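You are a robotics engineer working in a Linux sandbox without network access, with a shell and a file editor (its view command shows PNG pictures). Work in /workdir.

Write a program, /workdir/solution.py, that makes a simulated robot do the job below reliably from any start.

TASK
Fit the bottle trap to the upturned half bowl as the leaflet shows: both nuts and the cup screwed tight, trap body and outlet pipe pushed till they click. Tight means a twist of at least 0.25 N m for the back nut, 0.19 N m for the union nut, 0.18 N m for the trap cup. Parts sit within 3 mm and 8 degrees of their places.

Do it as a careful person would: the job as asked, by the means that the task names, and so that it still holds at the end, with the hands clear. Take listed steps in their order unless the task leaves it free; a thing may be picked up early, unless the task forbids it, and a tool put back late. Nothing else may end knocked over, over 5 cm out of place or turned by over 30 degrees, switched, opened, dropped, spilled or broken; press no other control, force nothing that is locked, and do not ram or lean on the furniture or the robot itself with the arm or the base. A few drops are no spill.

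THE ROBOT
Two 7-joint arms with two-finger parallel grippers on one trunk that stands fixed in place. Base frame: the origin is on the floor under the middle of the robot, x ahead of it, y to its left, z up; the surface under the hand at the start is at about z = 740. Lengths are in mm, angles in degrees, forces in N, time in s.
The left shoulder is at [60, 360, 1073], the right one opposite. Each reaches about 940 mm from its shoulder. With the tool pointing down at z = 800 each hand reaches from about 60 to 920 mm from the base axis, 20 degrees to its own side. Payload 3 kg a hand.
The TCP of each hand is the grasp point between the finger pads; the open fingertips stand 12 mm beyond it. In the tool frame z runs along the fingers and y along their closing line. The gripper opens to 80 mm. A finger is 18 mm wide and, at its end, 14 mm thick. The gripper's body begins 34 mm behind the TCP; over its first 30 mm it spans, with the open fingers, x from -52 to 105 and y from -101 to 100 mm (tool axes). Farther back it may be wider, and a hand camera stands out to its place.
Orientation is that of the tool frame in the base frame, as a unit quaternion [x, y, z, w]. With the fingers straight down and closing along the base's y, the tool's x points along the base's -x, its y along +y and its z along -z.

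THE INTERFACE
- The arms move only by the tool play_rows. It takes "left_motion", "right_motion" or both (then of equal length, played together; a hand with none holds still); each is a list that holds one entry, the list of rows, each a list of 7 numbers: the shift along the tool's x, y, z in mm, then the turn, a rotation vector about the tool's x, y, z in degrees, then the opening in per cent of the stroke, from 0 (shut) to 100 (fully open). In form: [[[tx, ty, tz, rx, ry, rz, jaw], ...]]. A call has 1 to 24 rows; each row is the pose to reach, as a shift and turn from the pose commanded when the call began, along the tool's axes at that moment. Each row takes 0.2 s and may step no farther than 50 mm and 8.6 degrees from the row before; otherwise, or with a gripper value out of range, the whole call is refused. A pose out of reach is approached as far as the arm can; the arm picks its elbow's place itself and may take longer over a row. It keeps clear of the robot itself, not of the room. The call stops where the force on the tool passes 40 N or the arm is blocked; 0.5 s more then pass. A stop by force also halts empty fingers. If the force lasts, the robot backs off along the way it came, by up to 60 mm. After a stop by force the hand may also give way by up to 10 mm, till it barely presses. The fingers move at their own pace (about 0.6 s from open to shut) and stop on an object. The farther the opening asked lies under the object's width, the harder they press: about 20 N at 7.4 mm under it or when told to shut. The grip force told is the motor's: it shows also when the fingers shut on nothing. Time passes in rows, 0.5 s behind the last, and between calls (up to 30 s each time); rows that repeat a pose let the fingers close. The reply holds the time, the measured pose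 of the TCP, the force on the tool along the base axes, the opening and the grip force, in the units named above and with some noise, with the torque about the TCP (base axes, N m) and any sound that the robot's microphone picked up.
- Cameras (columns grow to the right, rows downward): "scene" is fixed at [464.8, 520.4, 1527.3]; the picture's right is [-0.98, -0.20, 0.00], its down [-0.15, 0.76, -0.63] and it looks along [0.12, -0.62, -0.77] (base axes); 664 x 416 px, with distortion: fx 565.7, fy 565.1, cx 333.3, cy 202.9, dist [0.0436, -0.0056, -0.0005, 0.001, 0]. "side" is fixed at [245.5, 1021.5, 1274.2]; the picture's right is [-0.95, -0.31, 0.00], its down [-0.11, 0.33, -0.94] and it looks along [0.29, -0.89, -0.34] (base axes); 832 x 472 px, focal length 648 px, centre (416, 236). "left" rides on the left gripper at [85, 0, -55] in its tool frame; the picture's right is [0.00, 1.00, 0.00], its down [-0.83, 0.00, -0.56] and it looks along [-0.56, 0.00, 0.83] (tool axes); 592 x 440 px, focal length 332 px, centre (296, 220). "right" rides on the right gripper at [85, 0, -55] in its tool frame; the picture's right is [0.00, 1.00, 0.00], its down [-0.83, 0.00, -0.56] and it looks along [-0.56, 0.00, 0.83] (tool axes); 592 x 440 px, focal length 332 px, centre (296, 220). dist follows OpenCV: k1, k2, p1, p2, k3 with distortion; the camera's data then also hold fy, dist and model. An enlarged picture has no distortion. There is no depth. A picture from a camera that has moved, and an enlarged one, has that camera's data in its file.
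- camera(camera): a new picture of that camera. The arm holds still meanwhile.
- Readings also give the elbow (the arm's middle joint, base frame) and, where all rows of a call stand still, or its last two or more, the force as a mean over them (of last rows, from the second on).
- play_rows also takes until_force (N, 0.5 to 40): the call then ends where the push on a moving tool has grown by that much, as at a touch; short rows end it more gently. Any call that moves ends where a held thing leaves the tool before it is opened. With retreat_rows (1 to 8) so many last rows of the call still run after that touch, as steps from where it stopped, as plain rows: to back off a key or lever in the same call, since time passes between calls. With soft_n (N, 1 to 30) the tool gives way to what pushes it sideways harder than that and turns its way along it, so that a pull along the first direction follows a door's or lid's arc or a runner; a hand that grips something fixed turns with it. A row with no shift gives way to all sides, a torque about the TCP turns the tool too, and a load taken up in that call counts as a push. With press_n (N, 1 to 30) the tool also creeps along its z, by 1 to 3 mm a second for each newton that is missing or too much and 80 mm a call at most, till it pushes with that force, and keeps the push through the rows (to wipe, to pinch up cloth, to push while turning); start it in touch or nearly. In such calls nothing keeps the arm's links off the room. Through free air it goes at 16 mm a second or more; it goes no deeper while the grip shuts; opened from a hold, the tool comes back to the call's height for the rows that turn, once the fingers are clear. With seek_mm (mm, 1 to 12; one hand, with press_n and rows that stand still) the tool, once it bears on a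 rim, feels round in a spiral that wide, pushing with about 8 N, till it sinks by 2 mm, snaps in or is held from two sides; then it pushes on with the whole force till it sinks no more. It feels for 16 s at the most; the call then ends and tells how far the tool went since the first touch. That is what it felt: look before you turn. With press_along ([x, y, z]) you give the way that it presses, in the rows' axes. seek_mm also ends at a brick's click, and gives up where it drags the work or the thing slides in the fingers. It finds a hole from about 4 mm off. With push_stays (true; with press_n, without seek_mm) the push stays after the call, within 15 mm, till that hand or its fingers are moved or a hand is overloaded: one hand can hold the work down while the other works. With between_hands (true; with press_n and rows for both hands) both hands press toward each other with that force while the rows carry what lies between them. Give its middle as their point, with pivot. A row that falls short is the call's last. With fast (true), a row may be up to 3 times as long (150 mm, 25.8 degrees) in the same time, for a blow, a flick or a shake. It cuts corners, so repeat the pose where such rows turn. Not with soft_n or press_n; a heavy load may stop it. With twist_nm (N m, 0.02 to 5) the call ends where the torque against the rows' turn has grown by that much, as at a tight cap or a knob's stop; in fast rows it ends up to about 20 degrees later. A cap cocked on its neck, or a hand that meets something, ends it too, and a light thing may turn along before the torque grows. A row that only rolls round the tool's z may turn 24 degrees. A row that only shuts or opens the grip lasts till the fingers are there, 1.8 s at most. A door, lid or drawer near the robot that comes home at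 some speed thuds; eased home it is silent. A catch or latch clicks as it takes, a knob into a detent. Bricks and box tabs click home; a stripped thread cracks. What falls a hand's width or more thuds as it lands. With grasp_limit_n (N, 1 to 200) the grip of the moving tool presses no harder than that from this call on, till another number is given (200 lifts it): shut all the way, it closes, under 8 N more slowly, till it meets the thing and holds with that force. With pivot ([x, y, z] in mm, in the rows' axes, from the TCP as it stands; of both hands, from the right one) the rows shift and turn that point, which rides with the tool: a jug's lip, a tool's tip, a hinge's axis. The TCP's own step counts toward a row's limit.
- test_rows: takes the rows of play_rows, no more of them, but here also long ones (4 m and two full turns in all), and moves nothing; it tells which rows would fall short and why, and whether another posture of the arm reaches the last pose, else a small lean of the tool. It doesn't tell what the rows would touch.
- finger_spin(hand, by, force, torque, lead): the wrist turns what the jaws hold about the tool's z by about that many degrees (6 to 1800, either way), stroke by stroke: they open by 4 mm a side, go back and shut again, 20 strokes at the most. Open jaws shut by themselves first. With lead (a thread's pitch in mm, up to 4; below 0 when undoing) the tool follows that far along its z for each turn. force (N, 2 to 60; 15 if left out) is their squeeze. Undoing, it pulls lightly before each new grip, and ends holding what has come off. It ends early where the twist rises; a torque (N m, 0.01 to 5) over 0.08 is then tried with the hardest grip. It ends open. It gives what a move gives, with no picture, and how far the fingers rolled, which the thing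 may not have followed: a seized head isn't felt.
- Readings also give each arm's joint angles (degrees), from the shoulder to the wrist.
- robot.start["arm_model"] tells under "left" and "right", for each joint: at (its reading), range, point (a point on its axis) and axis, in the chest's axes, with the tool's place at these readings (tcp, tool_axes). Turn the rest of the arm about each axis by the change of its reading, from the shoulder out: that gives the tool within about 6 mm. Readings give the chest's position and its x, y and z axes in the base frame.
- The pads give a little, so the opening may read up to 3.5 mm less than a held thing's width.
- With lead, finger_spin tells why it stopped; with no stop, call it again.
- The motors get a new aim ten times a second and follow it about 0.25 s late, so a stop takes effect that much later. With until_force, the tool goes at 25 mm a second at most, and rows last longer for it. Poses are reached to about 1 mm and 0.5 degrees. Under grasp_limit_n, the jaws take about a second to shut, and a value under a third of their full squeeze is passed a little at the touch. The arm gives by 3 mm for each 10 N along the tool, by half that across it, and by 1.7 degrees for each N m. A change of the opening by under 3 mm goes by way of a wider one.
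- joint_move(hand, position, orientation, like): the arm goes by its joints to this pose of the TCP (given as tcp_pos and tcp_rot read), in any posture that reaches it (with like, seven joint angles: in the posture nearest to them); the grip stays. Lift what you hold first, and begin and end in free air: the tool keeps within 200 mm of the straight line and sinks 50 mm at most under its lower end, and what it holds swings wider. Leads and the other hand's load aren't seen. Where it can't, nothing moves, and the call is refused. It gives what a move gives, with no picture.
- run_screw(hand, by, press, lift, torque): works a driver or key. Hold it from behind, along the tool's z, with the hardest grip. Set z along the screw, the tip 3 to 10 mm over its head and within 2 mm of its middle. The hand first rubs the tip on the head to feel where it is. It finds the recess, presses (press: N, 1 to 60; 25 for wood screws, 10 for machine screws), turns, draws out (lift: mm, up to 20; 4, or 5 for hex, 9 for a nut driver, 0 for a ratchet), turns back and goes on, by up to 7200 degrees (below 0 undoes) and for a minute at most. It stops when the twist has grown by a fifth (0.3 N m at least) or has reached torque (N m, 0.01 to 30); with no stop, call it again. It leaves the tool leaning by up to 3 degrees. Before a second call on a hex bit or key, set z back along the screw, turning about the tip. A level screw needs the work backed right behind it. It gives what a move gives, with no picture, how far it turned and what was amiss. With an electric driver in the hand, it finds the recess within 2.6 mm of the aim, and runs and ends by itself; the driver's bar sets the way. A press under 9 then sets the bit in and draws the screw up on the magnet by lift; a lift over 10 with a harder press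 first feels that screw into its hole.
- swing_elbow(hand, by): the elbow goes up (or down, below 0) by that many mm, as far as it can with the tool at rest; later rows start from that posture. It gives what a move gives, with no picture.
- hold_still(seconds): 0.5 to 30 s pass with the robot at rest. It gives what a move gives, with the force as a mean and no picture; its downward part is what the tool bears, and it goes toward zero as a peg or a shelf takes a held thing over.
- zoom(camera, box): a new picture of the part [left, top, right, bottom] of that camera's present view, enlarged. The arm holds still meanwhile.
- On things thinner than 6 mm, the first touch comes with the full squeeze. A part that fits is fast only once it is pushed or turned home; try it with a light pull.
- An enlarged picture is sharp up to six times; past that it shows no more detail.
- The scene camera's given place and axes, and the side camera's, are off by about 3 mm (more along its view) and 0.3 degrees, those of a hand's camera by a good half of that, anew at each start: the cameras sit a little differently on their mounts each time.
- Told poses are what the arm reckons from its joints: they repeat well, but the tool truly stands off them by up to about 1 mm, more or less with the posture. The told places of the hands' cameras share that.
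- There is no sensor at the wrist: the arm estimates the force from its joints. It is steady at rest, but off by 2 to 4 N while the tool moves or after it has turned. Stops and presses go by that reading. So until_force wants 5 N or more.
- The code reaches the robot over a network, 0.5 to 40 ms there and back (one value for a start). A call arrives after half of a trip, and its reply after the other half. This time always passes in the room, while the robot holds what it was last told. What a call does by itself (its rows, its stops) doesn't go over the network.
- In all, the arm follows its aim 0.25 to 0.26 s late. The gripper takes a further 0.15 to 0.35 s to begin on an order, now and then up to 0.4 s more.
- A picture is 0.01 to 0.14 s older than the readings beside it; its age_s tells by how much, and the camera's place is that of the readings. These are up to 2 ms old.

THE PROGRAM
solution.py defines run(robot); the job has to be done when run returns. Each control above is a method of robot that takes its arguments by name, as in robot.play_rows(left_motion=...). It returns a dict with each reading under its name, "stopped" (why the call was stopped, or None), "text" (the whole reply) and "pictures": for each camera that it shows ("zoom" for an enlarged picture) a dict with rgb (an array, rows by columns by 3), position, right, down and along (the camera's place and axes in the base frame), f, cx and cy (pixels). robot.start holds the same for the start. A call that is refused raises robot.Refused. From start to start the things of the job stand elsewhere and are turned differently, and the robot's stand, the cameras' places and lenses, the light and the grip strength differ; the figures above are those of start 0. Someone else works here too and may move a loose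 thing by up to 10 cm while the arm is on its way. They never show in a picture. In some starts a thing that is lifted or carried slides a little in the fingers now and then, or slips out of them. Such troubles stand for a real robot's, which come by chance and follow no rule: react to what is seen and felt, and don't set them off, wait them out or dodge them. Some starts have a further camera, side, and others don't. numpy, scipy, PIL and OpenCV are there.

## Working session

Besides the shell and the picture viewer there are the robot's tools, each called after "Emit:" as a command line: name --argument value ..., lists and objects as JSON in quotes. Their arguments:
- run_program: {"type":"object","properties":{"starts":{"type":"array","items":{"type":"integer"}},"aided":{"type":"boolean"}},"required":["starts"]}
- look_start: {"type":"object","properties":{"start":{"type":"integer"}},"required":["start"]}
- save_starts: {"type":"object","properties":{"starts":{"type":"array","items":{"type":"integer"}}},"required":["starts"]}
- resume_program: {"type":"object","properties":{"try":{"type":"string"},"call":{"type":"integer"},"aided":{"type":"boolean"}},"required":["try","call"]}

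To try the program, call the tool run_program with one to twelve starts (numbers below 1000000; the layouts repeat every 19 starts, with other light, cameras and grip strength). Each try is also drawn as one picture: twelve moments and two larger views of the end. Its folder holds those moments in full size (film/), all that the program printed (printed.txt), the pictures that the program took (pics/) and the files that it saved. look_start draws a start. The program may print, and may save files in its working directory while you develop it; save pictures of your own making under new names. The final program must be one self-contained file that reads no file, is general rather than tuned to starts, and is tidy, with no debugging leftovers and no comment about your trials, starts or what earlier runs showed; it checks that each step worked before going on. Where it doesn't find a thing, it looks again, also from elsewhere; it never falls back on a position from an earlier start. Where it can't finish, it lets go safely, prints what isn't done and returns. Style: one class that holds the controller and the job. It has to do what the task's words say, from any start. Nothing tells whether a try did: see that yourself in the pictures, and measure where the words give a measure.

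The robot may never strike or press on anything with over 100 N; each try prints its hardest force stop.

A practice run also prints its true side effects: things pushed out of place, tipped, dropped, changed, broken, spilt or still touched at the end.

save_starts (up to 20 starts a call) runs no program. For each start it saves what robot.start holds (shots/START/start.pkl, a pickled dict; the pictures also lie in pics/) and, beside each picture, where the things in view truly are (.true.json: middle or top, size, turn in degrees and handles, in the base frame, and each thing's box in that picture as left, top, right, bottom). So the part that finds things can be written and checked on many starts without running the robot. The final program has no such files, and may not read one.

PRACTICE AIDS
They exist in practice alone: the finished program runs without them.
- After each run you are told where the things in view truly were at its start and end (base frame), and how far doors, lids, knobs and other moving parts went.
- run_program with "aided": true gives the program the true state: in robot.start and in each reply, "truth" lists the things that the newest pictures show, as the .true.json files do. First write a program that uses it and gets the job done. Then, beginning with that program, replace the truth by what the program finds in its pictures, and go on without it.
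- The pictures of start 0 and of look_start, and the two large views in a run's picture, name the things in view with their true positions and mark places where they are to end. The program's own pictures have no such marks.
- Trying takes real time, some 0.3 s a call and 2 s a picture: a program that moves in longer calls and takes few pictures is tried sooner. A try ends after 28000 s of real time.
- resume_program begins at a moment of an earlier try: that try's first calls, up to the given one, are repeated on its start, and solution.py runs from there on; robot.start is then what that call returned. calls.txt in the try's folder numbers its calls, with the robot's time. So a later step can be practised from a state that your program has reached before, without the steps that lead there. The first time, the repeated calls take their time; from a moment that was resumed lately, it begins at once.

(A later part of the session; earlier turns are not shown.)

```bash
cd /workdir && wc -l dev/m1.py dev/m2.py dev/debug.py && cat dev/m1.py
```

```text
  457 dev/m1.py
  751 dev/m2.py
   97 dev/debug.py
 1305 total
"""Fits the bottle trap to the upturned half bowl, in the order of its leaflet.

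The hand cameras survey the table. Parts are found and measured by fitting the edges of their
drawn shapes to the pictures; everything else goes into a height map that the hands keep clear of.
Lengths are in mm and angles in degrees. A part's pose is the middle of its foot and its axes.
"""
import functools
import itertools

import cv2
import numpy as np
from scipy import ndimage
from scipy.optimize import least_squares
from scipy.spatial.transform import Rotation

UP = np.array([0.0, 0.0, 1.0])
LEVEL = np.eye(3)
TABLE = 740.0
REST_TOP = TABLE + 9
BOWL_TOP = TABLE + 70
AREA = np.array([[280.0, -640.0], [1120.0, 520.0]])
CELL = 4.0


# ---------------------------------------------------------------- the kit

def ring(inner, outer, height):
    return (inner, 0), (outer, 0), (outer, height), (inner, height)


def tube(inner, outer, height):
    return (inner, 0), (outer - .8, 0), (outer, .8), (outer, height - .8), (outer - .8, height), (inner, height)


def torus(radius, half):
    return tuple((radius + half * np.cos(a), half + half * np.sin(a)) for a in np.radians(np.arange(-75, 285, 30)))


def kit_part(outline, colour, seat, width=0, tips=0, onto=None, drop=0.0, socket=None):
    """A turned part, drawn as an outline of (radius, height) corners.

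    colour: its share of white in red, green and blue. seat: the height of its foot over the bowl's
    top when fitted. width, tips: its width between the fingers, and the fingertips' height over its
    foot. onto: the part that it is aimed at. drop: how far over its seat it is let go.
    """
    pieces = [(0, 0, outline)] + ([(SOCKET_OFFSET, 0, socket)] if socket else [])
    return dict(pieces=pieces, colour=np.array(colour), seat=seat, width=width, tips=tips, onto=onto, drop=drop,
                height=max(z for _, z in outline), radius=max(r for r, _ in outline))


SOCKET_OFFSET = 57
WASTE, RUBBER, FIBRE, BACK_NUT, SEAL = 'waste', 'rubber washer', 'fibre washer', 'back nut', 'flanged seal'
TAILPIECE, UNION_NUT, BODY, CUP_SEAL = 'tailpiece', 'union nut', 'trap body', 'cup seal'
DIP_TUBE, CUP, OUTLET = 'dip tube', 'trap cup', 'outlet pipe'
WHITE, BLACK = (.9, .92, .92), (.24, .25, .25)
PARTS = {
    WASTE: kit_part(((19, 0), (23.5, 0), (23.5, 35.1), (22.6, 36), (19.9, 36), (19, 35.1)), (.63, .65, .65), 0),
    RUBBER: kit_part(ring(24, 30, 5), BLACK, 0, 60, -2.5, WASTE, 4.5),
    FIBRE: kit_part(ring(24, 30, 3), (.79, .39, .32), 5, 60, -2.5, WASTE, 4.5),
    BACK_NUT: kit_part(((23.9, 0), (30, 0), (30, 3), (28.4, 3), (28.4, 14), (23.9, 14)), (.74, .79, .83), 8, 57, 3.5, WASTE, 10),
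    SEAL: kit_part(((13, 0), (17.7, 0), (18.5, .8), (18.5, 9), (22.4, 9), (22.4, 11), (15.5, 11), (15.5, 16),
                    (14.6, 16.9), (13, 16.9)), (.36, .6, .96), 27, 45, 7, WASTE, 2.5),
    TAILPIECE: kit_part(((16, 0), (22.4, 0), (22.4, 2), (19, 2), (19, 61.2), (18.2, 62), (16, 62)),
                        WHITE, 38, 38, 40, SEAL, .5),
    UNION_NUT: kit_part(((24, 0), (28.1, 0), (28.1, 21.2), (19.5, 21.2), (19.5, 17.8), (24, 17.8)),
                        (1.05, 1.07, 1.07), 24, 56, 11, TAILPIECE, 23),
    BODY: kit_part(((19.4, 0), (24.2, 0), (24.2, 25), (28.5, 25), (28.5, 62.3), (25.1, 62.3), (25.1, 74.7),
                    (21.9, 74.7), (21.9, 60.3), (24, 60.3), (24, 30), (19.4, 24)), WHITE, 76.2, 57, 45, TAILPIECE,
                   socket=((0, 24), (10, 26), (16, 32), (18.7, 38), (19.2, 57), (19.2, 73), (17.2, 73),
                           (16.35, 72.2), (16.35, 57), (0, 57))),
    CUP_SEAL: kit_part(torus(26.8, 1.55), (.35, .58, .37), 138.5, 57, -2.5, BODY, 4),
    DIP_TUBE: kit_part(tube(15, 18, 68), (.55, .58, .6), 100, 36, 56, BODY, .5),
    CUP: kit_part(((25.7, 0), (29.2, 0), (29.2, 14), (28.4, 14), (28.4, 40.2), (27.3, 44), (0, 47), (0, 43),
                   (25.7, 40)), (1.15, 1.18, 1.18), 141.5, 57, 28, BODY, 7),
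    OUTLET: kit_part(tube(13.5, 16, 75), BLACK, 133, 32, 55, BODY),
}
ORDER = [name for name in PARTS if name != WASTE]
RINGS = (RUBBER, FIBRE, CUP_SEAL)
PADS = [np.array([(-36, s * 52, .5), (36, s * 52, .5), (36, s * 96, .5), (-36, s * 96, .5)]) for s in (-1, 1)]


def model_of(name):
    """What is drawn for a part: its pieces, what else may hide them, and flat marks."""
    return dict(pieces=PARTS[name]['pieces'], blockers=[], marks=PADS if name == WASTE else [])


# ---------------------------------------------------------------- geometry

def turn(axis, degrees):
    return Rotation.from_euler(axis, degrees, degrees=True).as_matrix()


def heading(vector):
    return np.degrees(np.arctan2(vector[1], vector[0]))


def tilt(rot):
    return np.degrees(np.arccos(np.clip(rot[2, 2], -1, 1)))


def wrap(degrees, period=360):
    return (degrees + period / 2) % period - period / 2


def grid(*axes):
    return np.stack(np.meshgrid(*axes, indexing='ij'), -1).reshape(-1, len(axes)).astype(float)


def around(span, step):
    return np.arange(-int(span / step), int(span / step) + 1) * step


def circle(radius, count):
    a = np.linspace(0, 2 * np.pi, count, endpoint=False)
    return radius * np.stack([np.cos(a), np.sin(a), 0 * a], 1)


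@functools.lru_cache(maxsize=None)
def section(outline, cell=.25):
    """The inside of an outline, on a grid over radius and height."""
    corners = np.array(outline, float)
    r, z = (np.indices((corners.max(0) / cell).astype(int) + 2) + .5) * cell
    inside = np.zeros(r.shape, bool)
    for a, b in zip(corners, np.roll(corners, -1, 0)):
        if a[1] != b[1]:
            inside ^= ((a[1] > z) != (b[1] > z)) & (r < a[0] + (z - a[1]) * (b[0] - a[0]) / (b[1] - a[1]))
    return inside


def hidden(points, eye, pieces, cell=.25):
    """Which of the points the pieces hide from the eye."""
    ray = eye - points
    ray /= np.linalg.norm(ray, axis=1, keepdims=True)
    out = np.zeros(len(points), bool)
    for x0, z0, outline in pieces:
        inside = section(outline)
        radius, height = np.array(inside.shape) * cell
        size = np.hypot(radius, height / 2)
        t = (([x0, 0, z0 + height / 2] - points) * ray).sum(1)[:, None] + np.arange(-size, size, .8)
        q = points[:, None] + np.maximum(t, .6)[..., None] * ray[:, None]
        i = np.minimum(np.hypot(q[..., 0] - x0, q[..., 1]) / cell, inside.shape[0] - 1).astype(int)
        j = np.floor((q[..., 2] - z0) / cell).astype(int)
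        out |= (inside[i, np.clip(j, 0, inside.shape[1] - 1)] & (j >= 0)).any(1)
    return out


def sides(outline):
    """An outline's corners, the sides that leave them, and the sides' outward normals."""
    corners = np.array(outline, float)
    along = np.roll(corners, -1, 0) - corners
    return corners, along, along[:, ::-1] * [1, -1] / np.linalg.norm(along, axis=1, keepdims=True)


def visible_edges(model, eye, spacing=1.5):
    """Points, tangents and weights of the model's edges as seen from the eye, in the model's frame."""
    rows = []

    def add(points, tangents, normals, weights):
        rows.append(np.hstack([points, np.broadcast_to(tangents, points.shape), np.broadcast_to(normals, points.shape),
                               np.broadcast_to(weights, len(points))[:, None]]))

    def add_line(a, b, normal):
        length = np.linalg.norm(b - a)
        add(np.linspace(a, b, int(length / spacing) + 2)[1:-1], (b - a) / length, normal, 1.0)

    for x0, z0, outline in model['pieces']:
        origin = np.array([x0, 0, z0], float)
        e = eye - origin
        corners, along, normals = sides(outline)
        for (r, z), side, before, after in zip(corners, along, np.roll(normals, 1, 0), normals):
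            if r > 1:
                out = circle(1, int(2 * np.pi * r / spacing))
                faces = [n[0] * (out @ e - r) + n[1] * (e[2] - z) > 0 for n in (before, after)]
                convex = before[0] * after[1] - before[1] * after[0] > 0
                bend = before @ after
                crease = 0 if bend > .8 else .3 if bend > .3 else 1 if convex else .4
                n = (before + after) / np.linalg.norm(before + after)
                add(origin + r * out + z * UP, np.cross(UP, out), n[0] * out + n[1] * UP,
                    np.where(faces[0] != faces[1], 1.0 * convex, faces[0] * crease))
            if after[0] > .3 and np.linalg.norm(side) > 4:
                cosine = (r - after[1] / after[0] * (e[2] - z)) / max(np.hypot(e[0], e[1]), 1e-6)
                for sign in (-1, 1) if abs(cosine) < 1 else ():
                    a = np.arctan2(e[1], e[0]) + sign * np.arccos(cosine)
                    lift = np.array([[np.cos(a), np.sin(a), 0], UP])
                    add_line(origin + [r, z] @ lift, origin + ([r, z] + side) @ lift, after @ lift)
    for mark in model['marks']:
        for a, b in zip(mark, np.roll(mark, -1, 0)):
            add_line(a, b, UP)
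    rows = np.concatenate(rows)
    rows = rows[rows[:, 9] > 0]
    rows = rows[~hidden(rows[:, :3] + .35 * rows[:, 6:9], eye, model['pieces'] + model['blockers'])]
    return rows[:, :3], rows[:, 3:6], rows[:, 9]


def surface(pieces, spacing=3.0):
    """Points just outside the pieces' faces, and their normals."""
    points, normals = [], []
    for x0, z0, outline in pieces:
        for corner, side, n in zip(*sides(outline)):
            count = int(np.linalg.norm(side) / spacing) + 1
            for r, z in corner + side * (np.arange(count)[:, None] + .5) / count + .4 * n:
                out = circle(1, int(2 * np.pi * abs(r) / spacing) + 1)
                points.append([x0, 0, z0 + z] + r * out)
                normals.append(n[0] * out + n[1] * UP)
    return np.concatenate(points), np.concatenate(normals)


# ---------------------------------------------------------------- pictures

def make_view(picture):
    """A picture with its camera, its gradients and a mask of the pixels that may be used."""
    tone = cv2.GaussianBlur(np.sqrt(picture['rgb'].astype(np.float32) + 8), (0, 0), 1.1)
    gx, gy = cv2.Sobel(tone, -1, 1, 0, scale=1 / 8), cv2.Sobel(tone, -1, 0, 1, scale=1 / 8)
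    free = np.zeros(tone.shape[:2], np.float32)
    free[3:-3, 3:-3] = 1
    axes = Rotation.from_matrix(np.stack([picture['right'], picture['down'], picture['along']], 1)).as_matrix()
    return dict(rgb=picture['rgb'], tone=tone, gx=gx, gy=gy, free=free, flows={},
                noise=max(float(np.median(np.sqrt((gx ** 2 + gy ** 2).sum(2)))), .02),
                eye=np.array(picture['position'], float), axes=axes, f=picture['f'],
                centre=np.array([picture['cx'], picture['cy']]) - .5)


def project(view, points):
    q = (points - view['eye']) @ view['axes']
    return q[..., :2] / np.maximum(q[..., 2:], 1) * view['f'] + view['centre']


def sample(image, pixels):
    """The image's values at any array of (column, row) places; nought outside."""
    flat = pixels.reshape(-1, 2).astype(np.float32)
    padded = np.pad(flat, ((0, -len(flat) % 1000 or 1000), (0, 0))).reshape(-1, 1000, 2)
    values = cv2.remap(image, padded, None, cv2.INTER_LINEAR).reshape(-1, *image.shape[2:])
    return values[:len(flat)].reshape(*pixels.shape[:-1], *image.shape[2:])


def is_free(view, points):
    return sample(view['free'], project(view, points)) > .99


def lay_flat(view, image, origin, row_step, column_step, shape):
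    """The image as it falls on a grid in space."""
    lens = np.array([[view['f'], 0, view['centre'][0]], [0, view['f'], view['centre'][1]], [0, 0, 1]])
    warp = lens @ view['axes'].T @ np.stack([column_step, row_step, origin - view['eye']], 1)
    return cv2.warpPerspective(image, warp, (int(shape[1]), int(shape[0])),
                               flags=cv2.INTER_LINEAR | cv2.WARP_INVERSE_MAP)


def edge_field(gx, gy, free, noise, window):
    """Edge directions as doubled angles, with each clear edge counting about one."""
    total = np.ones((1, 3), np.float32)
    a, b = cv2.transform(gx * gx - gy * gy, total), cv2.transform(2 * gx * gy, total)
    size = cv2.magnitude(a, b)
    weight = (size >= .5 * cv2.dilate(size, np.ones((window, window)))) * free / (size + (4 * noise) ** 2)
    return np.dstack([a * weight, b * weight]).astype(np.float32)


def doubled(tangents):
    a = 2 * np.arctan2(tangents[..., 0], -tangents[..., 1])
    return np.stack([np.cos(a), np.sin(a)], -1)


def match(model, views, pos, rot, shifts, blur=.6):
    """How well the model's edges lie on the pictures' edges after each of the shifts."""
    score, total = np.zeros(len(shifts)), 1e-9
    for view in views:
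        points, tangents, weights = visible_edges(model, rot.T @ (view['eye'] - pos), 3.0)
        points = pos + points @ rot.T
        wanted = doubled(project(view, points + .1 * tangents @ rot.T) - project(view, points)) * weights[:, None]
        spread = round(max(.7, blur * view['f'] / np.linalg.norm(pos - view['eye'])), 1)
        if spread not in view['flows']:
            field = edge_field(view['gx'], view['gy'], view['free'], view['noise'], 5)
            view['flows'][spread] = cv2.GaussianBlur(field, (0, 0), spread)
        score += (sample(view['flows'][spread], project(view, points + shifts[:, None])) * wanted).sum((1, 2))
        total += weights.sum()
    return score / total


def nearest_edges(view, pixels, normals, reach):
    """For each pixel, the distance along its normal to the likeliest edge, and that edge's strength."""
    steps = around(np.ceil(reach) + 1, .5)
    line = pixels[:, None] + steps[:, None] * normals[:, None]
    gx, gy = sample(view['gx'], line), sample(view['gy'], line)
    nx, ny = normals[:, None, :1], normals[:, None, 1:]
    slope, across = np.linalg.norm(gx * nx + gy * ny, axis=2), np.linalg.norm(gx * ny - gy * nx, axis=2)
    mid = slope[:, 1:-1]
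    peak = (mid >= slope[:, :-2]) & (mid > slope[:, 2:]) & (mid > 2 * across[:, 1:-1]) & (mid > 2 * view['noise'])
    strength = peak * mid / (mid + 5 * view['noise'])
    i, k = np.arange(len(pixels)), np.argmax(strength * np.exp(-.5 * (steps[1:-1] / reach) ** 2), 1)
    a, b, c = slope[i, k], slope[i, k + 1], slope[i, k + 2]
    return steps[k + 1] + .25 * np.clip((a - c) / np.minimum(a - 2 * b + c, -1e-9), -1, 1), strength[i, k]


def fit(model, views, pos, rot, freedom, frame=LEVEL, windows=(1.5, 1, .8, .5, .35, .35)):
    """Refines a pose. freedom: how far it may shift along and turn about the frame's axes.

    The score is the share of the model's edges that the pictures confirm.
    """
    pos0, rot0 = pos, rot
    both = np.kron(np.eye(2), frame)
    prior = both @ np.diag(np.maximum(np.r_[freedom[:3], np.radians(freedom[3:])], 1e-5) ** -2) @ both.T
    for stage, window in enumerate(windows):
        if stage in (0, 2):
            edges = [visible_edges(model, rot.T @ (view['eye'] - pos)) for view in views]
        slopes, gaps, trusts, confirmed, total = [], [], [], 0, 0
        for view, (points, tangents, weights) in zip(views, edges):
            seen = is_free(view, pos + points @ rot.T)
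            if seen.sum() < 15:
                continue
            arms, weights = points[seen] @ rot.T, weights[seen]
            pixels = project(view, pos + arms)
            normals = (project(view, pos + arms + .1 * tangents[seen] @ rot.T) - pixels)[:, ::-1] * [-1, 1]
            normals /= np.linalg.norm(normals, axis=1, keepdims=True) + 1e-12
            scale = view['f'] / np.linalg.norm(pos + arms - view['eye'], axis=1).mean()
            gap, strength = nearest_edges(view, pixels, normals, max(window * scale, 1.5))
            slope = np.stack([((project(view, pos + arms + .1 * d) - pixels) * normals).sum(1) for d in LEVEL], 1)
            slopes.append(np.hstack([slope, np.cross(arms, slope)]) / (.1 * scale))
            gaps.append(gap / scale)
            trusts.append(weights * strength)
            confirmed += weights[(strength > 0) & (abs(gap) < max(.3 * scale, 1.2))].sum()
            total += weights.sum()
        if not total:
            return dict(pos=pos0, rot=rot0, score=0.0, seen=0.0)
        slopes, gaps, trusts = map(np.concatenate, (slopes, gaps, trusts))
        moved = np.r_[pos - pos0, Rotation.from_matrix(rot @ rot0.T).as_rotvec()]
        step = np.zeros(6)
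        for _ in range(5):
            w = trusts / (1 + ((gaps - slopes @ step) / (.4 * window)) ** 2) ** 2 / .4 ** 2
            step = np.linalg.solve(slopes.T @ (w[:, None] * slopes) + prior, slopes.T @ (w * gaps) - prior @ moved)
        pos, rot = pos + step[:3], Rotation.from_rotvec(step[3:]).as_matrix() @ rot
    return dict(pos=pos, rot=rot, score=confirmed / total, seen=total / sum(e[2].sum() for e in edges))


def colour_of(name, views, pos, rot):
    """The colour of a part's brighter faces, as a share of white."""
    pieces = PARTS[name]['pieces']
    points, normals = surface(pieces)
    colours = [np.zeros((0, 3))]
    for view in views:
        eye = rot.T @ (view['eye'] - pos)
        facing = points[((eye - points) * normals).sum(1) > .3 * np.linalg.norm(eye)]
        facing = pos + facing[~hidden(facing, eye, pieces)] @ rot.T
        colours.append(sample(view['rgb'], project(view, facing[is_free(view, facing)])) / view['white'])
    colours = np.concatenate(colours)
    if len(colours) < 20:
        return np.zeros(3)
    order = np.argsort(colours.sum(1))
    return np.median(colours[order[int(.4 * len(order)):]], 0)


def likeness(name, colour):
    """One for the part's own colour, falling to nought for another hue or brightness."""
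    off = np.log((colour + .1) / (PARTS[name]['colour'] + .1))
    return float(np.exp(-.5 * (off.mean() / .55) ** 2 - .5 * (np.linalg.norm(off - off.mean()) / .25) ** 2))


def edge_plan(views, box, cell=1.0):
    """A function that gives, for a height, the edges on which the views agree, as seen from above."""
    @functools.lru_cache(maxsize=None)
    def at(z):
        total, count = 0, .7
        for view in views:
            tone, free = (lay_flat(view, view[key], np.r_[box[0], z], *cell * LEVEL[:2], (box[1] - box[0]) / cell)
                          for key in ('tone', 'free'))
            free = cv2.erode(free, np.ones((3, 3)))
            gx, gy = cv2.Sobel(tone, -1, 0, 1, scale=1 / 8), cv2.Sobel(tone, -1, 1, 0, scale=1 / 8)
            total, count = total + edge_field(gx, gy, free, view['noise'], 3), count + free
        return cv2.GaussianBlur(total / count[..., None], (0, 0), .7)
    return lambda z: at(2 * round(z / 2))


def upright_places(name, plan, box, floor, cell=1.0, count=6):
    """The poses at which the rims of the part, standing on that floor, fit the plan best."""
    def rims(model, lowest):
        points, tangents, weights = visible_edges(model, 1e4 * UP, .7)
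        keep = (weights > .9) & (points[:, 2] > lowest)
        return [(z, points[keep & (points[:, 2] == z), :2] / cell, tangents[keep & (points[:, 2] == z), :2])
                for z in np.unique(points[keep, 2])]

    model, top, n = model_of(name), PARTS[name]['height'], int(32 / cell)
    main, score = rims(dict(model, pieces=model['pieces'][:1], marks=[]), top - 7), 0
    for z, points, tangents in main:
        kernel = np.zeros((2 * n + 1, 2 * n + 1, 2), np.float32)
        np.add.at(kernel, tuple(np.round(points + n).astype(int).T), doubled(tangents))
        score = score + sum(cv2.filter2D(plan(floor + z)[..., c], -1, kernel[..., c]) for c in (0, 1))
    peaks = np.argwhere(score == cv2.dilate(score, np.ones((9, 9))))
    peaks = peaks[np.argsort(-score[tuple(peaks.T)])][:100]
    yaws = np.arange(-180, 180, 2.0) if name in (WASTE, BODY) else [0.0]
    whole, table = rims(model, 0 if name == WASTE else top - 7), []
    for yaw in yaws:
        spin = turn('z', yaw)[:2, :2].T
        table.append(np.hstack([(sample(plan(floor + z), (peaks[:, None] + points[::2] @ spin)[..., ::-1])
                                 * doubled(tangents[::2] @ spin)).sum(2) for z, points, tangents in whole]).mean(1))
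    return [(np.r_[box[0] + peaks[i] * cell, floor], turn('z', yaws[np.argmax(table, 0)[i]]), np.max(table, 0)[i])
            for i in np.argsort(-np.max(table, 0))[:count]]


def judge(name, views, pos, rot, freedom):
    """Fits the part in the nearest views that show it; the score also weighs its colour."""
    probe = pos + (circle(PARTS[name]['radius'], 12) + UP * PARTS[name]['height']) @ rot.T
    showing = [view for view in views if is_free(view, probe).mean() > .6]
    showing = sorted(showing, key=lambda view: np.linalg.norm(view['eye'] - pos))[:4]
    found = fit(model_of(name), showing, pos, rot, freedom, windows=(2.5, 1.5, 1, .8, .6))
    found['score'] *= likeness(name, colour_of(name, showing, found['pos'], found['rot']))
    return found


def standing(name, views, plan, box, floors, cell=1.0):
    """The places where the part may be standing upright, each with its merit, the best first."""
    places = []
    for floor in floors:
        for pos, rot, rims in upright_places(name, plan, box, floor, cell):
            found = judge(name, views, pos, rot, [3, 3, 1.5 * cell, 0, 0, 3 * (name in (WASTE, BODY))])
            places.append((found['score'] * rims, np.r_[found['pos'][:2], floor], found['rot']))
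    return sorted(places, key=lambda place: -place[0])


def rest_heading(plan, box, pos):
    """The way that the rest's rails run under a ring."""
    spots = grid(around(20, 1), around(20, 1))
    spots = spots[np.linalg.norm(spots, axis=1) < 20] + pos[:2] - box[0]
    return heading(sample(plan(REST_TOP - 1), spots[:, ::-1]).sum(0)) / 2 + 90


def stereo_points(a, b, cell=1.25, size=720, span=160):
    """Points in space from two views taken side by side."""
    baseline = np.linalg.norm(b['eye'] - a['eye'])
    right = (b['eye'] - a['eye']) / baseline
    down = np.cross(right, UP) / np.linalg.norm(np.cross(right, UP))
    sight = a['axes'][:, 2]
    origin = a['eye'] + sight * (TABLE - a['eye'][2]) / sight[2] - (right * (size + span) + down * size) * cell / 2
    where = origin, down * cell, right * cell, (size, size + span)
    first, second = (lay_flat(v, np.clip(v['tone'] * 15, 0, 255).astype(np.uint8), *where) for v in (a, b))
    free_a, free_b = (cv2.erode(lay_flat(v, v['free'], *where), np.ones((7, 7))) > .99 for v in (a, b))
    matcher = cv2.StereoSGBM_create(-8, span, 5, P1=300, P2=2400, disp12MaxDiff=1, preFilterCap=15, uniquenessRatio=15,
                                    speckleWindowSize=80, speckleRange=1, mode=cv2.STEREO_SGBM_MODE_SGBM_3WAY)
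    shift = matcher.compute(first, second) / 16
    texture = abs(cv2.Sobel(first, cv2.CV_32F, 1, 0, scale=1 / 8)).max(2)
    i, j = np.nonzero(free_a & (shift > -8) & (texture > 30 * a['noise']))
    both = free_b[i, np.clip(np.round(j - shift[i, j]).astype(int), 0, size + span - 1)]
    i, j = i[both], j[both]
    flat, apart = origin + (np.outer(i, down) + np.outer(j, right)) * cell, shift[i, j, None] * cell
    return flat + (a['eye'] - flat) * apart / (apart + baseline)


def height_map(views):
    """The heights over AREA on which at least two pairs of views agree."""
    shape = (*((AREA[1] - AREA[0]) / CELL).astype(int), 70)
    votes, hits = np.zeros(shape, np.uint8), np.zeros(shape, bool)
    for a, b in itertools.combinations(views, 2):
        if a['hand'] == b['hand'] and 40 < np.linalg.norm(a['eye'] - b['eye']) < 225:
            cells = np.floor((stereo_points(a, b) - [*AREA[0], TABLE - CELL / 2]) / CELL).astype(int)
            hit = np.zeros(shape, bool)
            hit[tuple(cells[((cells >= 0) & (cells < shape)).all(1)].T)] = True
            hits |= hit
            votes += ndimage.binary_dilation(hit)
    return (TABLE + CELL * ((hits & (votes >= 2)) * np.arange(shape[2])).max(2)).astype(np.float32)
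```

```bash
cd /workdir && sed -n 1,420p dev/m2.py
```

```text
def map_cells(points):
    cells = ((points[..., :2] - AREA[0]) / CELL).astype(int)
    return tuple(np.moveaxis(np.clip(cells, 0, ((AREA[1] - AREA[0]) / CELL).astype(int) - 1), -1, 0))


def widened(heights, margin):
    """The height map grown sideways and upward by the margin."""
    reach = np.hypot(*np.meshgrid(*[around(margin, CELL)] * 2))
    return cv2.dilate(heights, (reach <= margin).astype(np.uint8)) + margin


def bowl_heights(pos, rot):
    """The height map of the bowl alone."""
    cells = np.moveaxis(np.indices(((AREA[1] - AREA[0]) / CELL).astype(int)), 0, -1)
    local = (AREA[0] + (cells + .5) * CELL - pos[:2]) @ rot[:2, :2]
    out = np.linalg.norm(np.maximum(abs(local) - [36, 86], 0), axis=-1)
    return np.interp(out, [30, 43, 52, 53], [BOWL_TOP + 1, TABLE + 9, TABLE + 3, 0]).astype(np.float32)


# ---------------------------------------------------------------- the hands

SIDES = {'left': 1, 'right': -1}
LENS = np.array([85.0, 0.0, -55.0])
FINGERTIP = 12
HAND_BOXES = [((-20, 20), (-102, 102), (-50, -34)), ((-30, 30), (-103, 103), (-105, -50)),
              ((-53, -28), (-42, 42), (-95, -55)), ((72, 114), (-16, 16), (-85, -49)),
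              ((28, 80), (-10, 10), (-100, -68)), ((-48, 48), (-90, 48), (-200, -105))]


def tool(yaw, lean=0.0):
    """The tool's axes: the fingers point down, and the camera's side is raised by the lean."""
    return turn('z', yaw) @ turn('y', lean) @ np.diag([-1.0, 1.0, -1.0])


def finger_boxes(opening):
    half = opening / 2
    return [box for s in (-1, 1) for box in (((-10, 10), (s * (half - .5), s * (half + 15)), (-9, FINGERTIP + .5)),
                                             ((-12, 12), (s * (half + 6), s * (half + 28)), (-36, -8)))]


@functools.lru_cache(maxsize=None)
def hand_points(opening):
    """Points on the outside of the hand, in the tool's frame."""
    points = []
    for box in HAND_BOXES + finger_boxes(opening):
        full = grid(*[np.linspace(a, b, int(abs(b - a) / 6) + 2) for a, b in box])
        points.append(full[((full == full.min(0)) | (full == full.max(0))).any(1)])
    return np.concatenate(points)


def shoulder(hand):
    return np.array([60.0, 360.0 * SIDES[hand], 1073.0])


def middle_yaw(hand, pos):
    """The yaw at which the wrist's last joint is in the middle of its range."""
    return heading(pos - shoulder(hand)) - 45 * SIDES[hand]


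def ease(hand, pos, yaw, lean):
    """What the arm has to spare at a pose, in mm of reach or degrees of the wrist, whichever is less."""
    axis = tool(yaw, lean)[:, 2]
    wrist = pos - 207 * axis - shoulder(hand)
    stretch = np.hypot(np.linalg.norm(np.cross(wrist, axis)) - 88, wrist @ axis)
    return min(705 - stretch, 155 - abs(wrap(yaw - middle_yaw(hand, pos))))


def strain(spare):
    """The cost of a pose with so much to spare."""
    return max(0, 30 - spare) + 1000 * (spare < 0)


def steps_between(a, b, step=42.0):
    """Poses (position, yaw, lean) from a to b that the arm may take in one row each."""
    count = int(max(np.linalg.norm(b[0] - a[0]) / step, np.hypot(b[1] - a[1], b[2] - a[2]) / 7.2)) + 1
    return [tuple(x + (y - x) * k / count for x, y in zip(a, b)) for k in range(1, count + 1)]


# ---------------------------------------------------------------- the job

THREADS = {
    BACK_NUT: dict(tight=.25, start=17, degrees=1450, lean=0, hold=16.5, short=0),
    UNION_NUT: dict(tight=.19, start=31, degrees=1200, lean=60, hold=15, short=3),
    CUP: dict(tight=.18, start=148, degrees=1000, lean=0, hold=36, short=0),
}
CLICKING = (BODY, OUTLET)


class TrapFitter:
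    """Controls the two arms, one at a time, and does the job.

    A step that goes wrong raises RuntimeError; a part that is not where it should be raises LookupError.
    """

    def __init__(self, robot):
        self.robot = robot
        self.reading = robot.start
        self.hand = 'right'
        self.jaw = dict.fromkeys(SIDES, 100.0)
        self.mount = {hand: np.zeros(6) for hand in SIDES}
        self.white = {}
        self.clicked = False
        self.ground = np.zeros(((AREA[1] - AREA[0]) / CELL).astype(int), np.float32)
        self.bowl = None
        self.loose = {}
        self.fitted = {WASTE: 0.0}
        self.held = None
        self.done = []

    # ---- moving

    def read(self, what):
        return np.array(self.reading[f'{self.hand}_{what}'], float)

    def tcp(self):
        return self.read('tcp_pos'), Rotation.from_quat(self.read('tcp_rot')).as_matrix()

    def within_wrist(self, pos, yaw, lean):
        """The same pose, with the yaw counted so that going there doesn't wind the wrist past its stop."""
        middle = middle_yaw(self.hand, pos)
        return pos, middle + wrap(yaw - middle), lean

    def pose(self):
        pos, axes = self.tcp()
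        return self.within_wrist(pos, heading(axes[:, 1]) - 90, heading([-axes[2, 2], axes[2, 0]]))

    def rows(self, poses):
        pos, axes = self.tcp()
        return [[*map(float, axes.T @ (p - pos)),
                 *map(float, Rotation.from_matrix(axes.T @ tool(yaw, lean)).as_rotvec(degrees=True)),
                 self.jaw[self.hand]] for p, yaw, lean in poses]

    def send(self, rows, **options):
        """Plays the rows and tells whether they were stopped. Notes clicks and a part that slips out."""
        self.reading = self.robot.play_rows(**{f'{self.hand}_motion': [rows]}, **options)
        self.clicked |= any(word in self.reading['text'].partition('heard')[2] for word in ('snap', 'click'))
        if self.held and (self.read('gripper_force') < 3 or self.read('width') < self.held['width'] - 8):
            name, pos, _ = self.held['name'], *self.held_pose()
            self.held, self.loose[name] = None, (np.r_[pos[:2], TABLE], LEVEL)
            raise LookupError(f'the {name} slipped out of the fingers')
        return bool(self.reading['stopped'])

    def play(self, poses, **options):
        return any(self.send(self.rows(poses[k:k + 24]), **options) for k in range(0, len(poses), 24))

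    def move(self, pos, yaw, lean, step=42.0, rest=0, **options):
        """Goes straight to a pose and tells whether the way was stopped."""
        goal = self.within_wrist(pos, yaw, lean)
        return self.play(steps_between(self.pose(), goal, step) + [goal] * rest, **options)

    def miss(self, pos, yaw, lean):
        """How far the tool is from a pose, a degree counting as a millimetre."""
        here, axes = self.tcp()
        return max(np.linalg.norm(here - pos), np.degrees(Rotation.from_matrix(axes.T @ tool(yaw, lean)).magnitude()))

    def arrive(self, pos, yaw, lean, within=2.0):
        for _ in range(4):
            if self.miss(pos, yaw, lean) < within or self.move(pos, yaw, lean, rest=2):
                break
        if self.miss(pos, yaw, lean) > within + 1.5:
            raise RuntimeError(f'the {self.hand} hand did not get to {np.round(pos)}')

    def rise(self, by):
        pos, yaw, lean = self.pose()
        start = steps_between((pos, yaw, lean), (pos + UP * min(by, 16), yaw, lean), 8.5)
        self.play(start + steps_between(start[-1], (pos + UP * by, yaw, lean)))

    def route(self, start, goal):
        """The corners of a way from start to goal that passes over all that stands between."""
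        points = hand_points(80)
        if self.held:
            points = np.vstack([points, surface(PARTS[self.held['name']]['pieces'], 6)[0] @ self.held['rot'].T
                                + self.held['pos']])
        heights = widened(np.maximum(self.obstacles(), TABLE + 85), 18)
        poses = [start] + steps_between(start, goal, 30)
        needed = []
        for pos, yaw, lean in poses:
            offsets = points @ tool(yaw, lean).T
            needed.append((heights[map_cells(pos + offsets)] - offsets[:, 2]).max())
        needed = ndimage.maximum_filter1d(needed, 3)
        needed = np.minimum(np.maximum.accumulate(needed), np.maximum.accumulate(needed[::-1])[::-1])
        return [(np.r_[pos[:2], max(pos[2], z)], yaw, lean) for (pos, yaw, lean), z in zip(poses, needed)] + [goal]

    def travel(self, pos, yaw, lean):
        """Goes to a pose over whatever is in the way and comes to rest there."""
        here, goal = self.pose(), self.within_wrist(pos, yaw, lean)
        corners, poses = self.route(here, goal), []
        for k, (a, b) in enumerate(zip([here] + corners, corners)):
            if np.linalg.norm(b[0] - a[0]) > .5 or abs(b[1] - a[1]) + abs(b[2] - a[2]) > .5:
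                upright = k in (0, len(corners) - 1)
                poses += [a] * (upright and k > 0) + steps_between(a, b, 47) + [b] * (k == 0)
        if self.play(poses + [goal] * 2):
            raise RuntimeError(f'the {self.hand} hand was stopped on its way')
        self.arrive(*goal)

    def reaches(self, *poses):
        """Asks the robot whether the hand can go through these poses."""
        corners = [self.pose()]
        for pose in poses:
            steps = steps_between(corners[-1], self.within_wrist(*pose), 400)
            corners += steps[::-12][::-1]
        return 'fall short' not in self.robot.test_rows(**{f'{self.hand}_motion': [self.rows(corners[1:])]})['text']

    def set_jaws(self, opening):
        self.jaw[self.hand] = float(min(100, opening / .8))
        self.send([[0, 0, 0, 0, 0, 0, self.jaw[self.hand]]] * 3)

    def park(self):
        self.travel(np.array([330.0, 520.0 * SIDES[self.hand], 1100.0]), 0, 0)

    def use(self, hand):
        if hand != self.hand:
            self.park()
            self.hand = hand

    # ---- what stands where

    def stack_model(self, only=None):
        """The waste with all that is fitted to it; with only, just that part counts and the rest may hide it."""
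        pieces = {name: [(x0, z0 + height, outline) for x0, z0, outline in PARTS[name]['pieces']]
                  for name, height in self.fitted.items()}
        return dict(pieces=[p for name in pieces if only in (None, name) for p in pieces[name]],
                    blockers=[p for name in pieces if only not in (None, name) for p in pieces[name]], marks=[])

    def stack_top(self):
        return self.bowl[0] + UP * max(height + PARTS[name]['height'] for name, height in self.fitted.items())

    def seat(self, name):
        """Where the part's foot belongs."""
        return self.bowl[0] + self.bowl[1] @ [SOCKET_OFFSET * (name == OUTLET), 0, PARTS[name]['seat']]

    def held_pose(self):
        pos, axes = self.tcp()
        return pos + axes @ self.held['pos'], axes @ self.held['rot']

    def obstacles(self, without=None):
        """The height map of the room, the bowl with its stack, and the loose parts."""
        heights = self.ground.copy()
        things = [(PARTS[name]['pieces'], *pose) for name, pose in self.loose.items() if name != without]
        if self.bowl:
            heights = np.maximum(heights, bowl_heights(*self.bowl))
            things.append((self.stack_model()['pieces'], *self.bowl))
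        for pieces, pos, rot in things:
            points = pos + surface(pieces)[0] @ rot.T
            np.maximum.at(heights, map_cells(points), points[:, 2].astype(np.float32))
        return heights

    # ---- looking

    def camera_at(self, pos, axes):
        """An empty view of the hand's camera, for working out what it would see from a pose of the tool."""
        start = self.robot.start
        view = make_view(dict(start['pictures'][self.hand], rgb=np.zeros_like(start['pictures'][self.hand]['rgb'])))
        in_tool = Rotation.from_quat(start[f'{self.hand}_tcp_rot']).as_matrix().T @ view['axes']
        return dict(view, eye=pos + axes @ LENS, axes=axes @ in_tool)

    def mask_hand(self, view, pos, axes, held=True):
        """Takes the pixels out of use that show the fingers or the part in them."""
        for box in finger_boxes(self.read('width')):
            corners = np.clip(project(view, pos + grid(*box) @ axes.T), -9000, 9000).astype(np.int32)
            cv2.fillConvexPoly(view['free'], cv2.convexHull(corners), 0)
        if held and self.held:
            points = surface(PARTS[self.held['name']]['pieces'], 2)[0] @ self.held['rot'].T + self.held['pos']
            points = pos + points @ axes.T
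            sizes = 2 * view['f'] / np.linalg.norm(points - view['eye'], axis=1)
            for pixel, size in zip(np.clip(project(view, points), -9000, 9000).astype(int).tolist(), sizes):
                cv2.circle(view['free'], pixel, int(size), 0, -1)
        return view

    def mounted(self, view):
        """The view with the camera where calibration has found it to be."""
        (eye, axes), mount = view['told'], self.mount[view['hand']]
        return dict(view, eye=eye + axes @ mount[:3], axes=axes @ Rotation.from_rotvec(mount[3:], True).as_matrix(),
                    white=self.white.get(view['hand']))

    def look(self, points=None, margin=0.0, held=True):
        """A picture from the hand's camera, enlarged to the points and a margin round them if given."""
        pos, axes = self.tcp()
        if points is None:
            picture = self.robot.camera(camera=self.hand)['pictures'][self.hand]
        else:
            camera = self.camera_at(pos, axes)
            size = np.array(camera['free'].shape[::-1])
            pixels = project(camera, np.reshape(points, (-1, 1, 3)) + circle(margin, 12)).reshape(-1, 2)
            box = size * np.clip((np.ptp(pixels, axis=0) / size).max(), 1 / 6, 1)
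            corner = np.clip((pixels.min(0) + pixels.max(0) - box) / 2, 0, size - box)
            picture = self.robot.zoom(camera=self.hand, box=[int(x) for x in (*corner, *(corner + box))])['pictures']['zoom']
        view = make_view(picture)
        view = self.mounted(dict(view, hand=self.hand, told=(pos + axes @ LENS, view['axes'])))
        return self.mask_hand(view, pos, axes, held)

    def viewpoints(self, point, distance, ahead=0.0):
        """Poses in reach with the point that far beyond the TCP and that far toward the camera, by yaw."""
        poses = []
        for yaw in middle_yaw(self.hand, point) + around(130, 10):
            for lean in (0, 12, -12, 25, -25):
                pos = point - tool(yaw, lean) @ [ahead, 0, distance]
                if ease(self.hand, pos, yaw, lean) > 15:
                    poses.append((pos, yaw, lean))
                    break
        if not poses:
            raise RuntimeError(f'the {self.hand} hand cannot look at {np.round(point)}')
        return poses

    def go_to_see(self, point, distance, ahead=0.0, turned=0.0):
        """Brings the camera over a point, with a yaw that is turned from the present one by about that much."""
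        yaw = self.pose()[1]
        self.travel(*min(self.viewpoints(point, distance, ahead),
                         key=lambda pose: abs(abs(pose[1] - yaw) - turned) + 3 * abs(pose[2])))

    @staticmethod
    def locate(model, view, pos, rot, span, freedom):
        """Finds a model within span of where it is thought to stand."""
        shifts = grid(around(span, .6), around(span, .6), [0])
        return fit(model, [view], pos + shifts[match(model, [view], pos, rot, shifts).argmax()], rot, freedom)

    def take_survey(self):
        """Pictures of this hand's half of the table."""
        rows = [(380, 1000, 15), (480, 1000, 15), (580, 1000, 15), (680, 1000, 15), (765, 1028, -5)]
        inner, outer = {'left': (50, 230), 'right': (-150, -350)}[self.hand]
        lift = max(0, self.stack_top()[2] - 960) if self.bowl else 0
        self.jaw[self.hand], views = 100.0, []
        for y, (x, z, lean) in [(inner, row) for row in rows] + [(outer, row) for row in rows[::-1]]:
            if ease(self.hand, np.array([x, y, z + lift]), 0, lean) > 0:
                self.travel(np.array([x, y, z + lift], float), 0, lean)
                views.append(self.look())
        pixels = np.concatenate([view['rgb'][::4, ::4].reshape(-1, 3) for view in views])
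        self.white.setdefault(self.hand, np.percentile(pixels, 90, axis=0))
        return [self.mounted(view) for view in views]

    def set_bowl(self, pos, rot):
        """Notes the bowl's pose, with its x along the short side that the outlet is to face."""
        facing = heading(self.bowl[1][:, 0]) if self.bowl else -90
        self.bowl = np.r_[pos[:2], BOWL_TOP], turn('z', facing + wrap(heading(rot[:, 0]) - facing, 180))

    def calibrate(self):
        """Finds how the hand's camera really sits, from views of the waste from all round."""
        model, height, sights = self.stack_model(), PARTS[WASTE]['height'], []
        settings = [(45, 0), (105, -30), (45, 45), (105, 30), (45, -15), (80, 45)]
        for k, (distance, ahead) in enumerate(settings):
            poses = self.viewpoints(self.stack_top(), distance, ahead)
            self.travel(*poses[round(k * (len(poses) - 1) / (len(settings) - 1))])
            view = self.look([self.bowl[0], self.stack_top()], 42)
            found = self.locate(model, view, *self.bowl, 13, [6, 6, 6, 0, 0, 0])
            if found['score'] > .45:
                sights.append((*view['told'], view['axes'].T @ (found['pos'] + UP * height - view['eye'])))
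        if len(sights) < 4:
            raise RuntimeError(f'the {self.hand} camera did not make out the waste')

        def errors(x):
            out = [x[:3] / 2.5, x[3:6] / .2, [(x[8] - BOWL_TOP - height) / .4, x[9] / .01]]
            for eye, axes, seen in sights:
                ray = axes @ Rotation.from_rotvec(x[3:6], True).apply(seen) * (1 + x[9])
                gap = eye + axes @ x[:3] + ray - x[6:9]
                out.append((gap - .75 * ray * (gap @ ray) / (ray @ ray)) / .15)
            return np.concatenate(out)

        best = least_squares(errors, np.r_[np.zeros(6), self.stack_top(), 0], loss='soft_l1').x
        self.mount[self.hand] = best[:6]
        self.set_bowl(best[6:9], self.bowl[1])

    def survey(self):
        """Finds the bowl, calibrates both cameras, finds the parts and maps the rest of the table."""
        views, bowls = [], []
        for hand in SIDES:
            self.use(hand)
            own = self.take_survey()
            bowls += standing(WASTE, own, edge_plan(own, AREA, 2.0), AREA, [BOWL_TOP], 2.0)
            views += own
        merit, *bowl = max(bowls, key=lambda place: place[0])
        if merit < .04:
            raise RuntimeError('the bowl was not found')
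        self.set_bowl(*bowl)
        for hand in reversed(SIDES):
            self.use(hand)
            self.calibrate()
        views = [self.mounted(view) for view in views]
        self.note_places(ORDER, views, AREA, lambda name: [REST_TOP if name in RINGS else TABLE])
        heights, known = height_map(views), self.obstacles()
        self.ground = np.where((heights < TABLE + 8) | (widened(known, 9) > TABLE), 0, heights).astype(np.float32)

    def note_places(self, names, views, box, floors):
        """Notes where the named parts stand in the views, the surest first and never two in one place."""
        plan = edge_plan(views, box)
        places = [(name, *place) for name in names for place in standing(name, views, plan, box, floors(name))]
        for name in names:
            self.loose.pop(name, None)
        for name, merit, pos, rot in sorted(places, key=lambda place: -place[1]):
            taken = [p + r @ [x0, 0, 0] for other, (p, r) in self.loose.items() for x0, _, _ in PARTS[other]['pieces']]
            taken += [self.bowl[0] + self.bowl[1] @ [x0, 0, 0] for x0, _, _ in self.stack_model()['pieces']]
            if merit > .14 and name not in self.loose and all(np.linalg.norm((pos - p)[:2]) > 28 for p in taken):
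                self.loose[name] = pos, turn('z', rest_heading(plan, box, pos)) if pos[2] == REST_TOP else rot

    def search(self, name):
        """Looks for a part round where it last was, then over the whole table."""
        def floors(_):
            return [TABLE, BOWL_TOP] + [REST_TOP] * (name in RINGS)

        if name in self.loose:
            middle, views = np.r_[self.loose.pop(name)[0][:2], TABLE], []
            self.use(max(SIDES, key=lambda hand: (hand == self.hand) * 100 - np.linalg.norm(middle - shoulder(hand))))
            self.jaw[self.hand] = 100.0
            inward = turn('z', heading(shoulder(self.hand) - middle))
            for offset in ((0, 70, 0), (90, 50, 0), (90, -50, 0), (0, -70, 0)):
                self.go_to_see(middle + inward @ offset, 230, -30)
                views.append(self.look())
            self.note_places([name], views, middle[:2] + [[-190, -190], [190, 190]], floors)
        if name not in self.loose:
            views = self.take_survey()
            self.use(next(hand for hand in SIDES if hand != self.hand))
            self.note_places([name], views + self.take_survey(), AREA, floors)
        if name not in self.loose:
            raise RuntimeError(f'the {name} was not found')

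    def measure_bowl(self):
        """Measures the bowl's place and heading by its pads, from well above."""
        self.go_to_see(self.stack_top(), 110, 50)
        view, model = self.look(), dict(self.stack_model(), marks=PADS)
        shifts = grid(around(15, 1.5), around(15, 1.5), [0])
```

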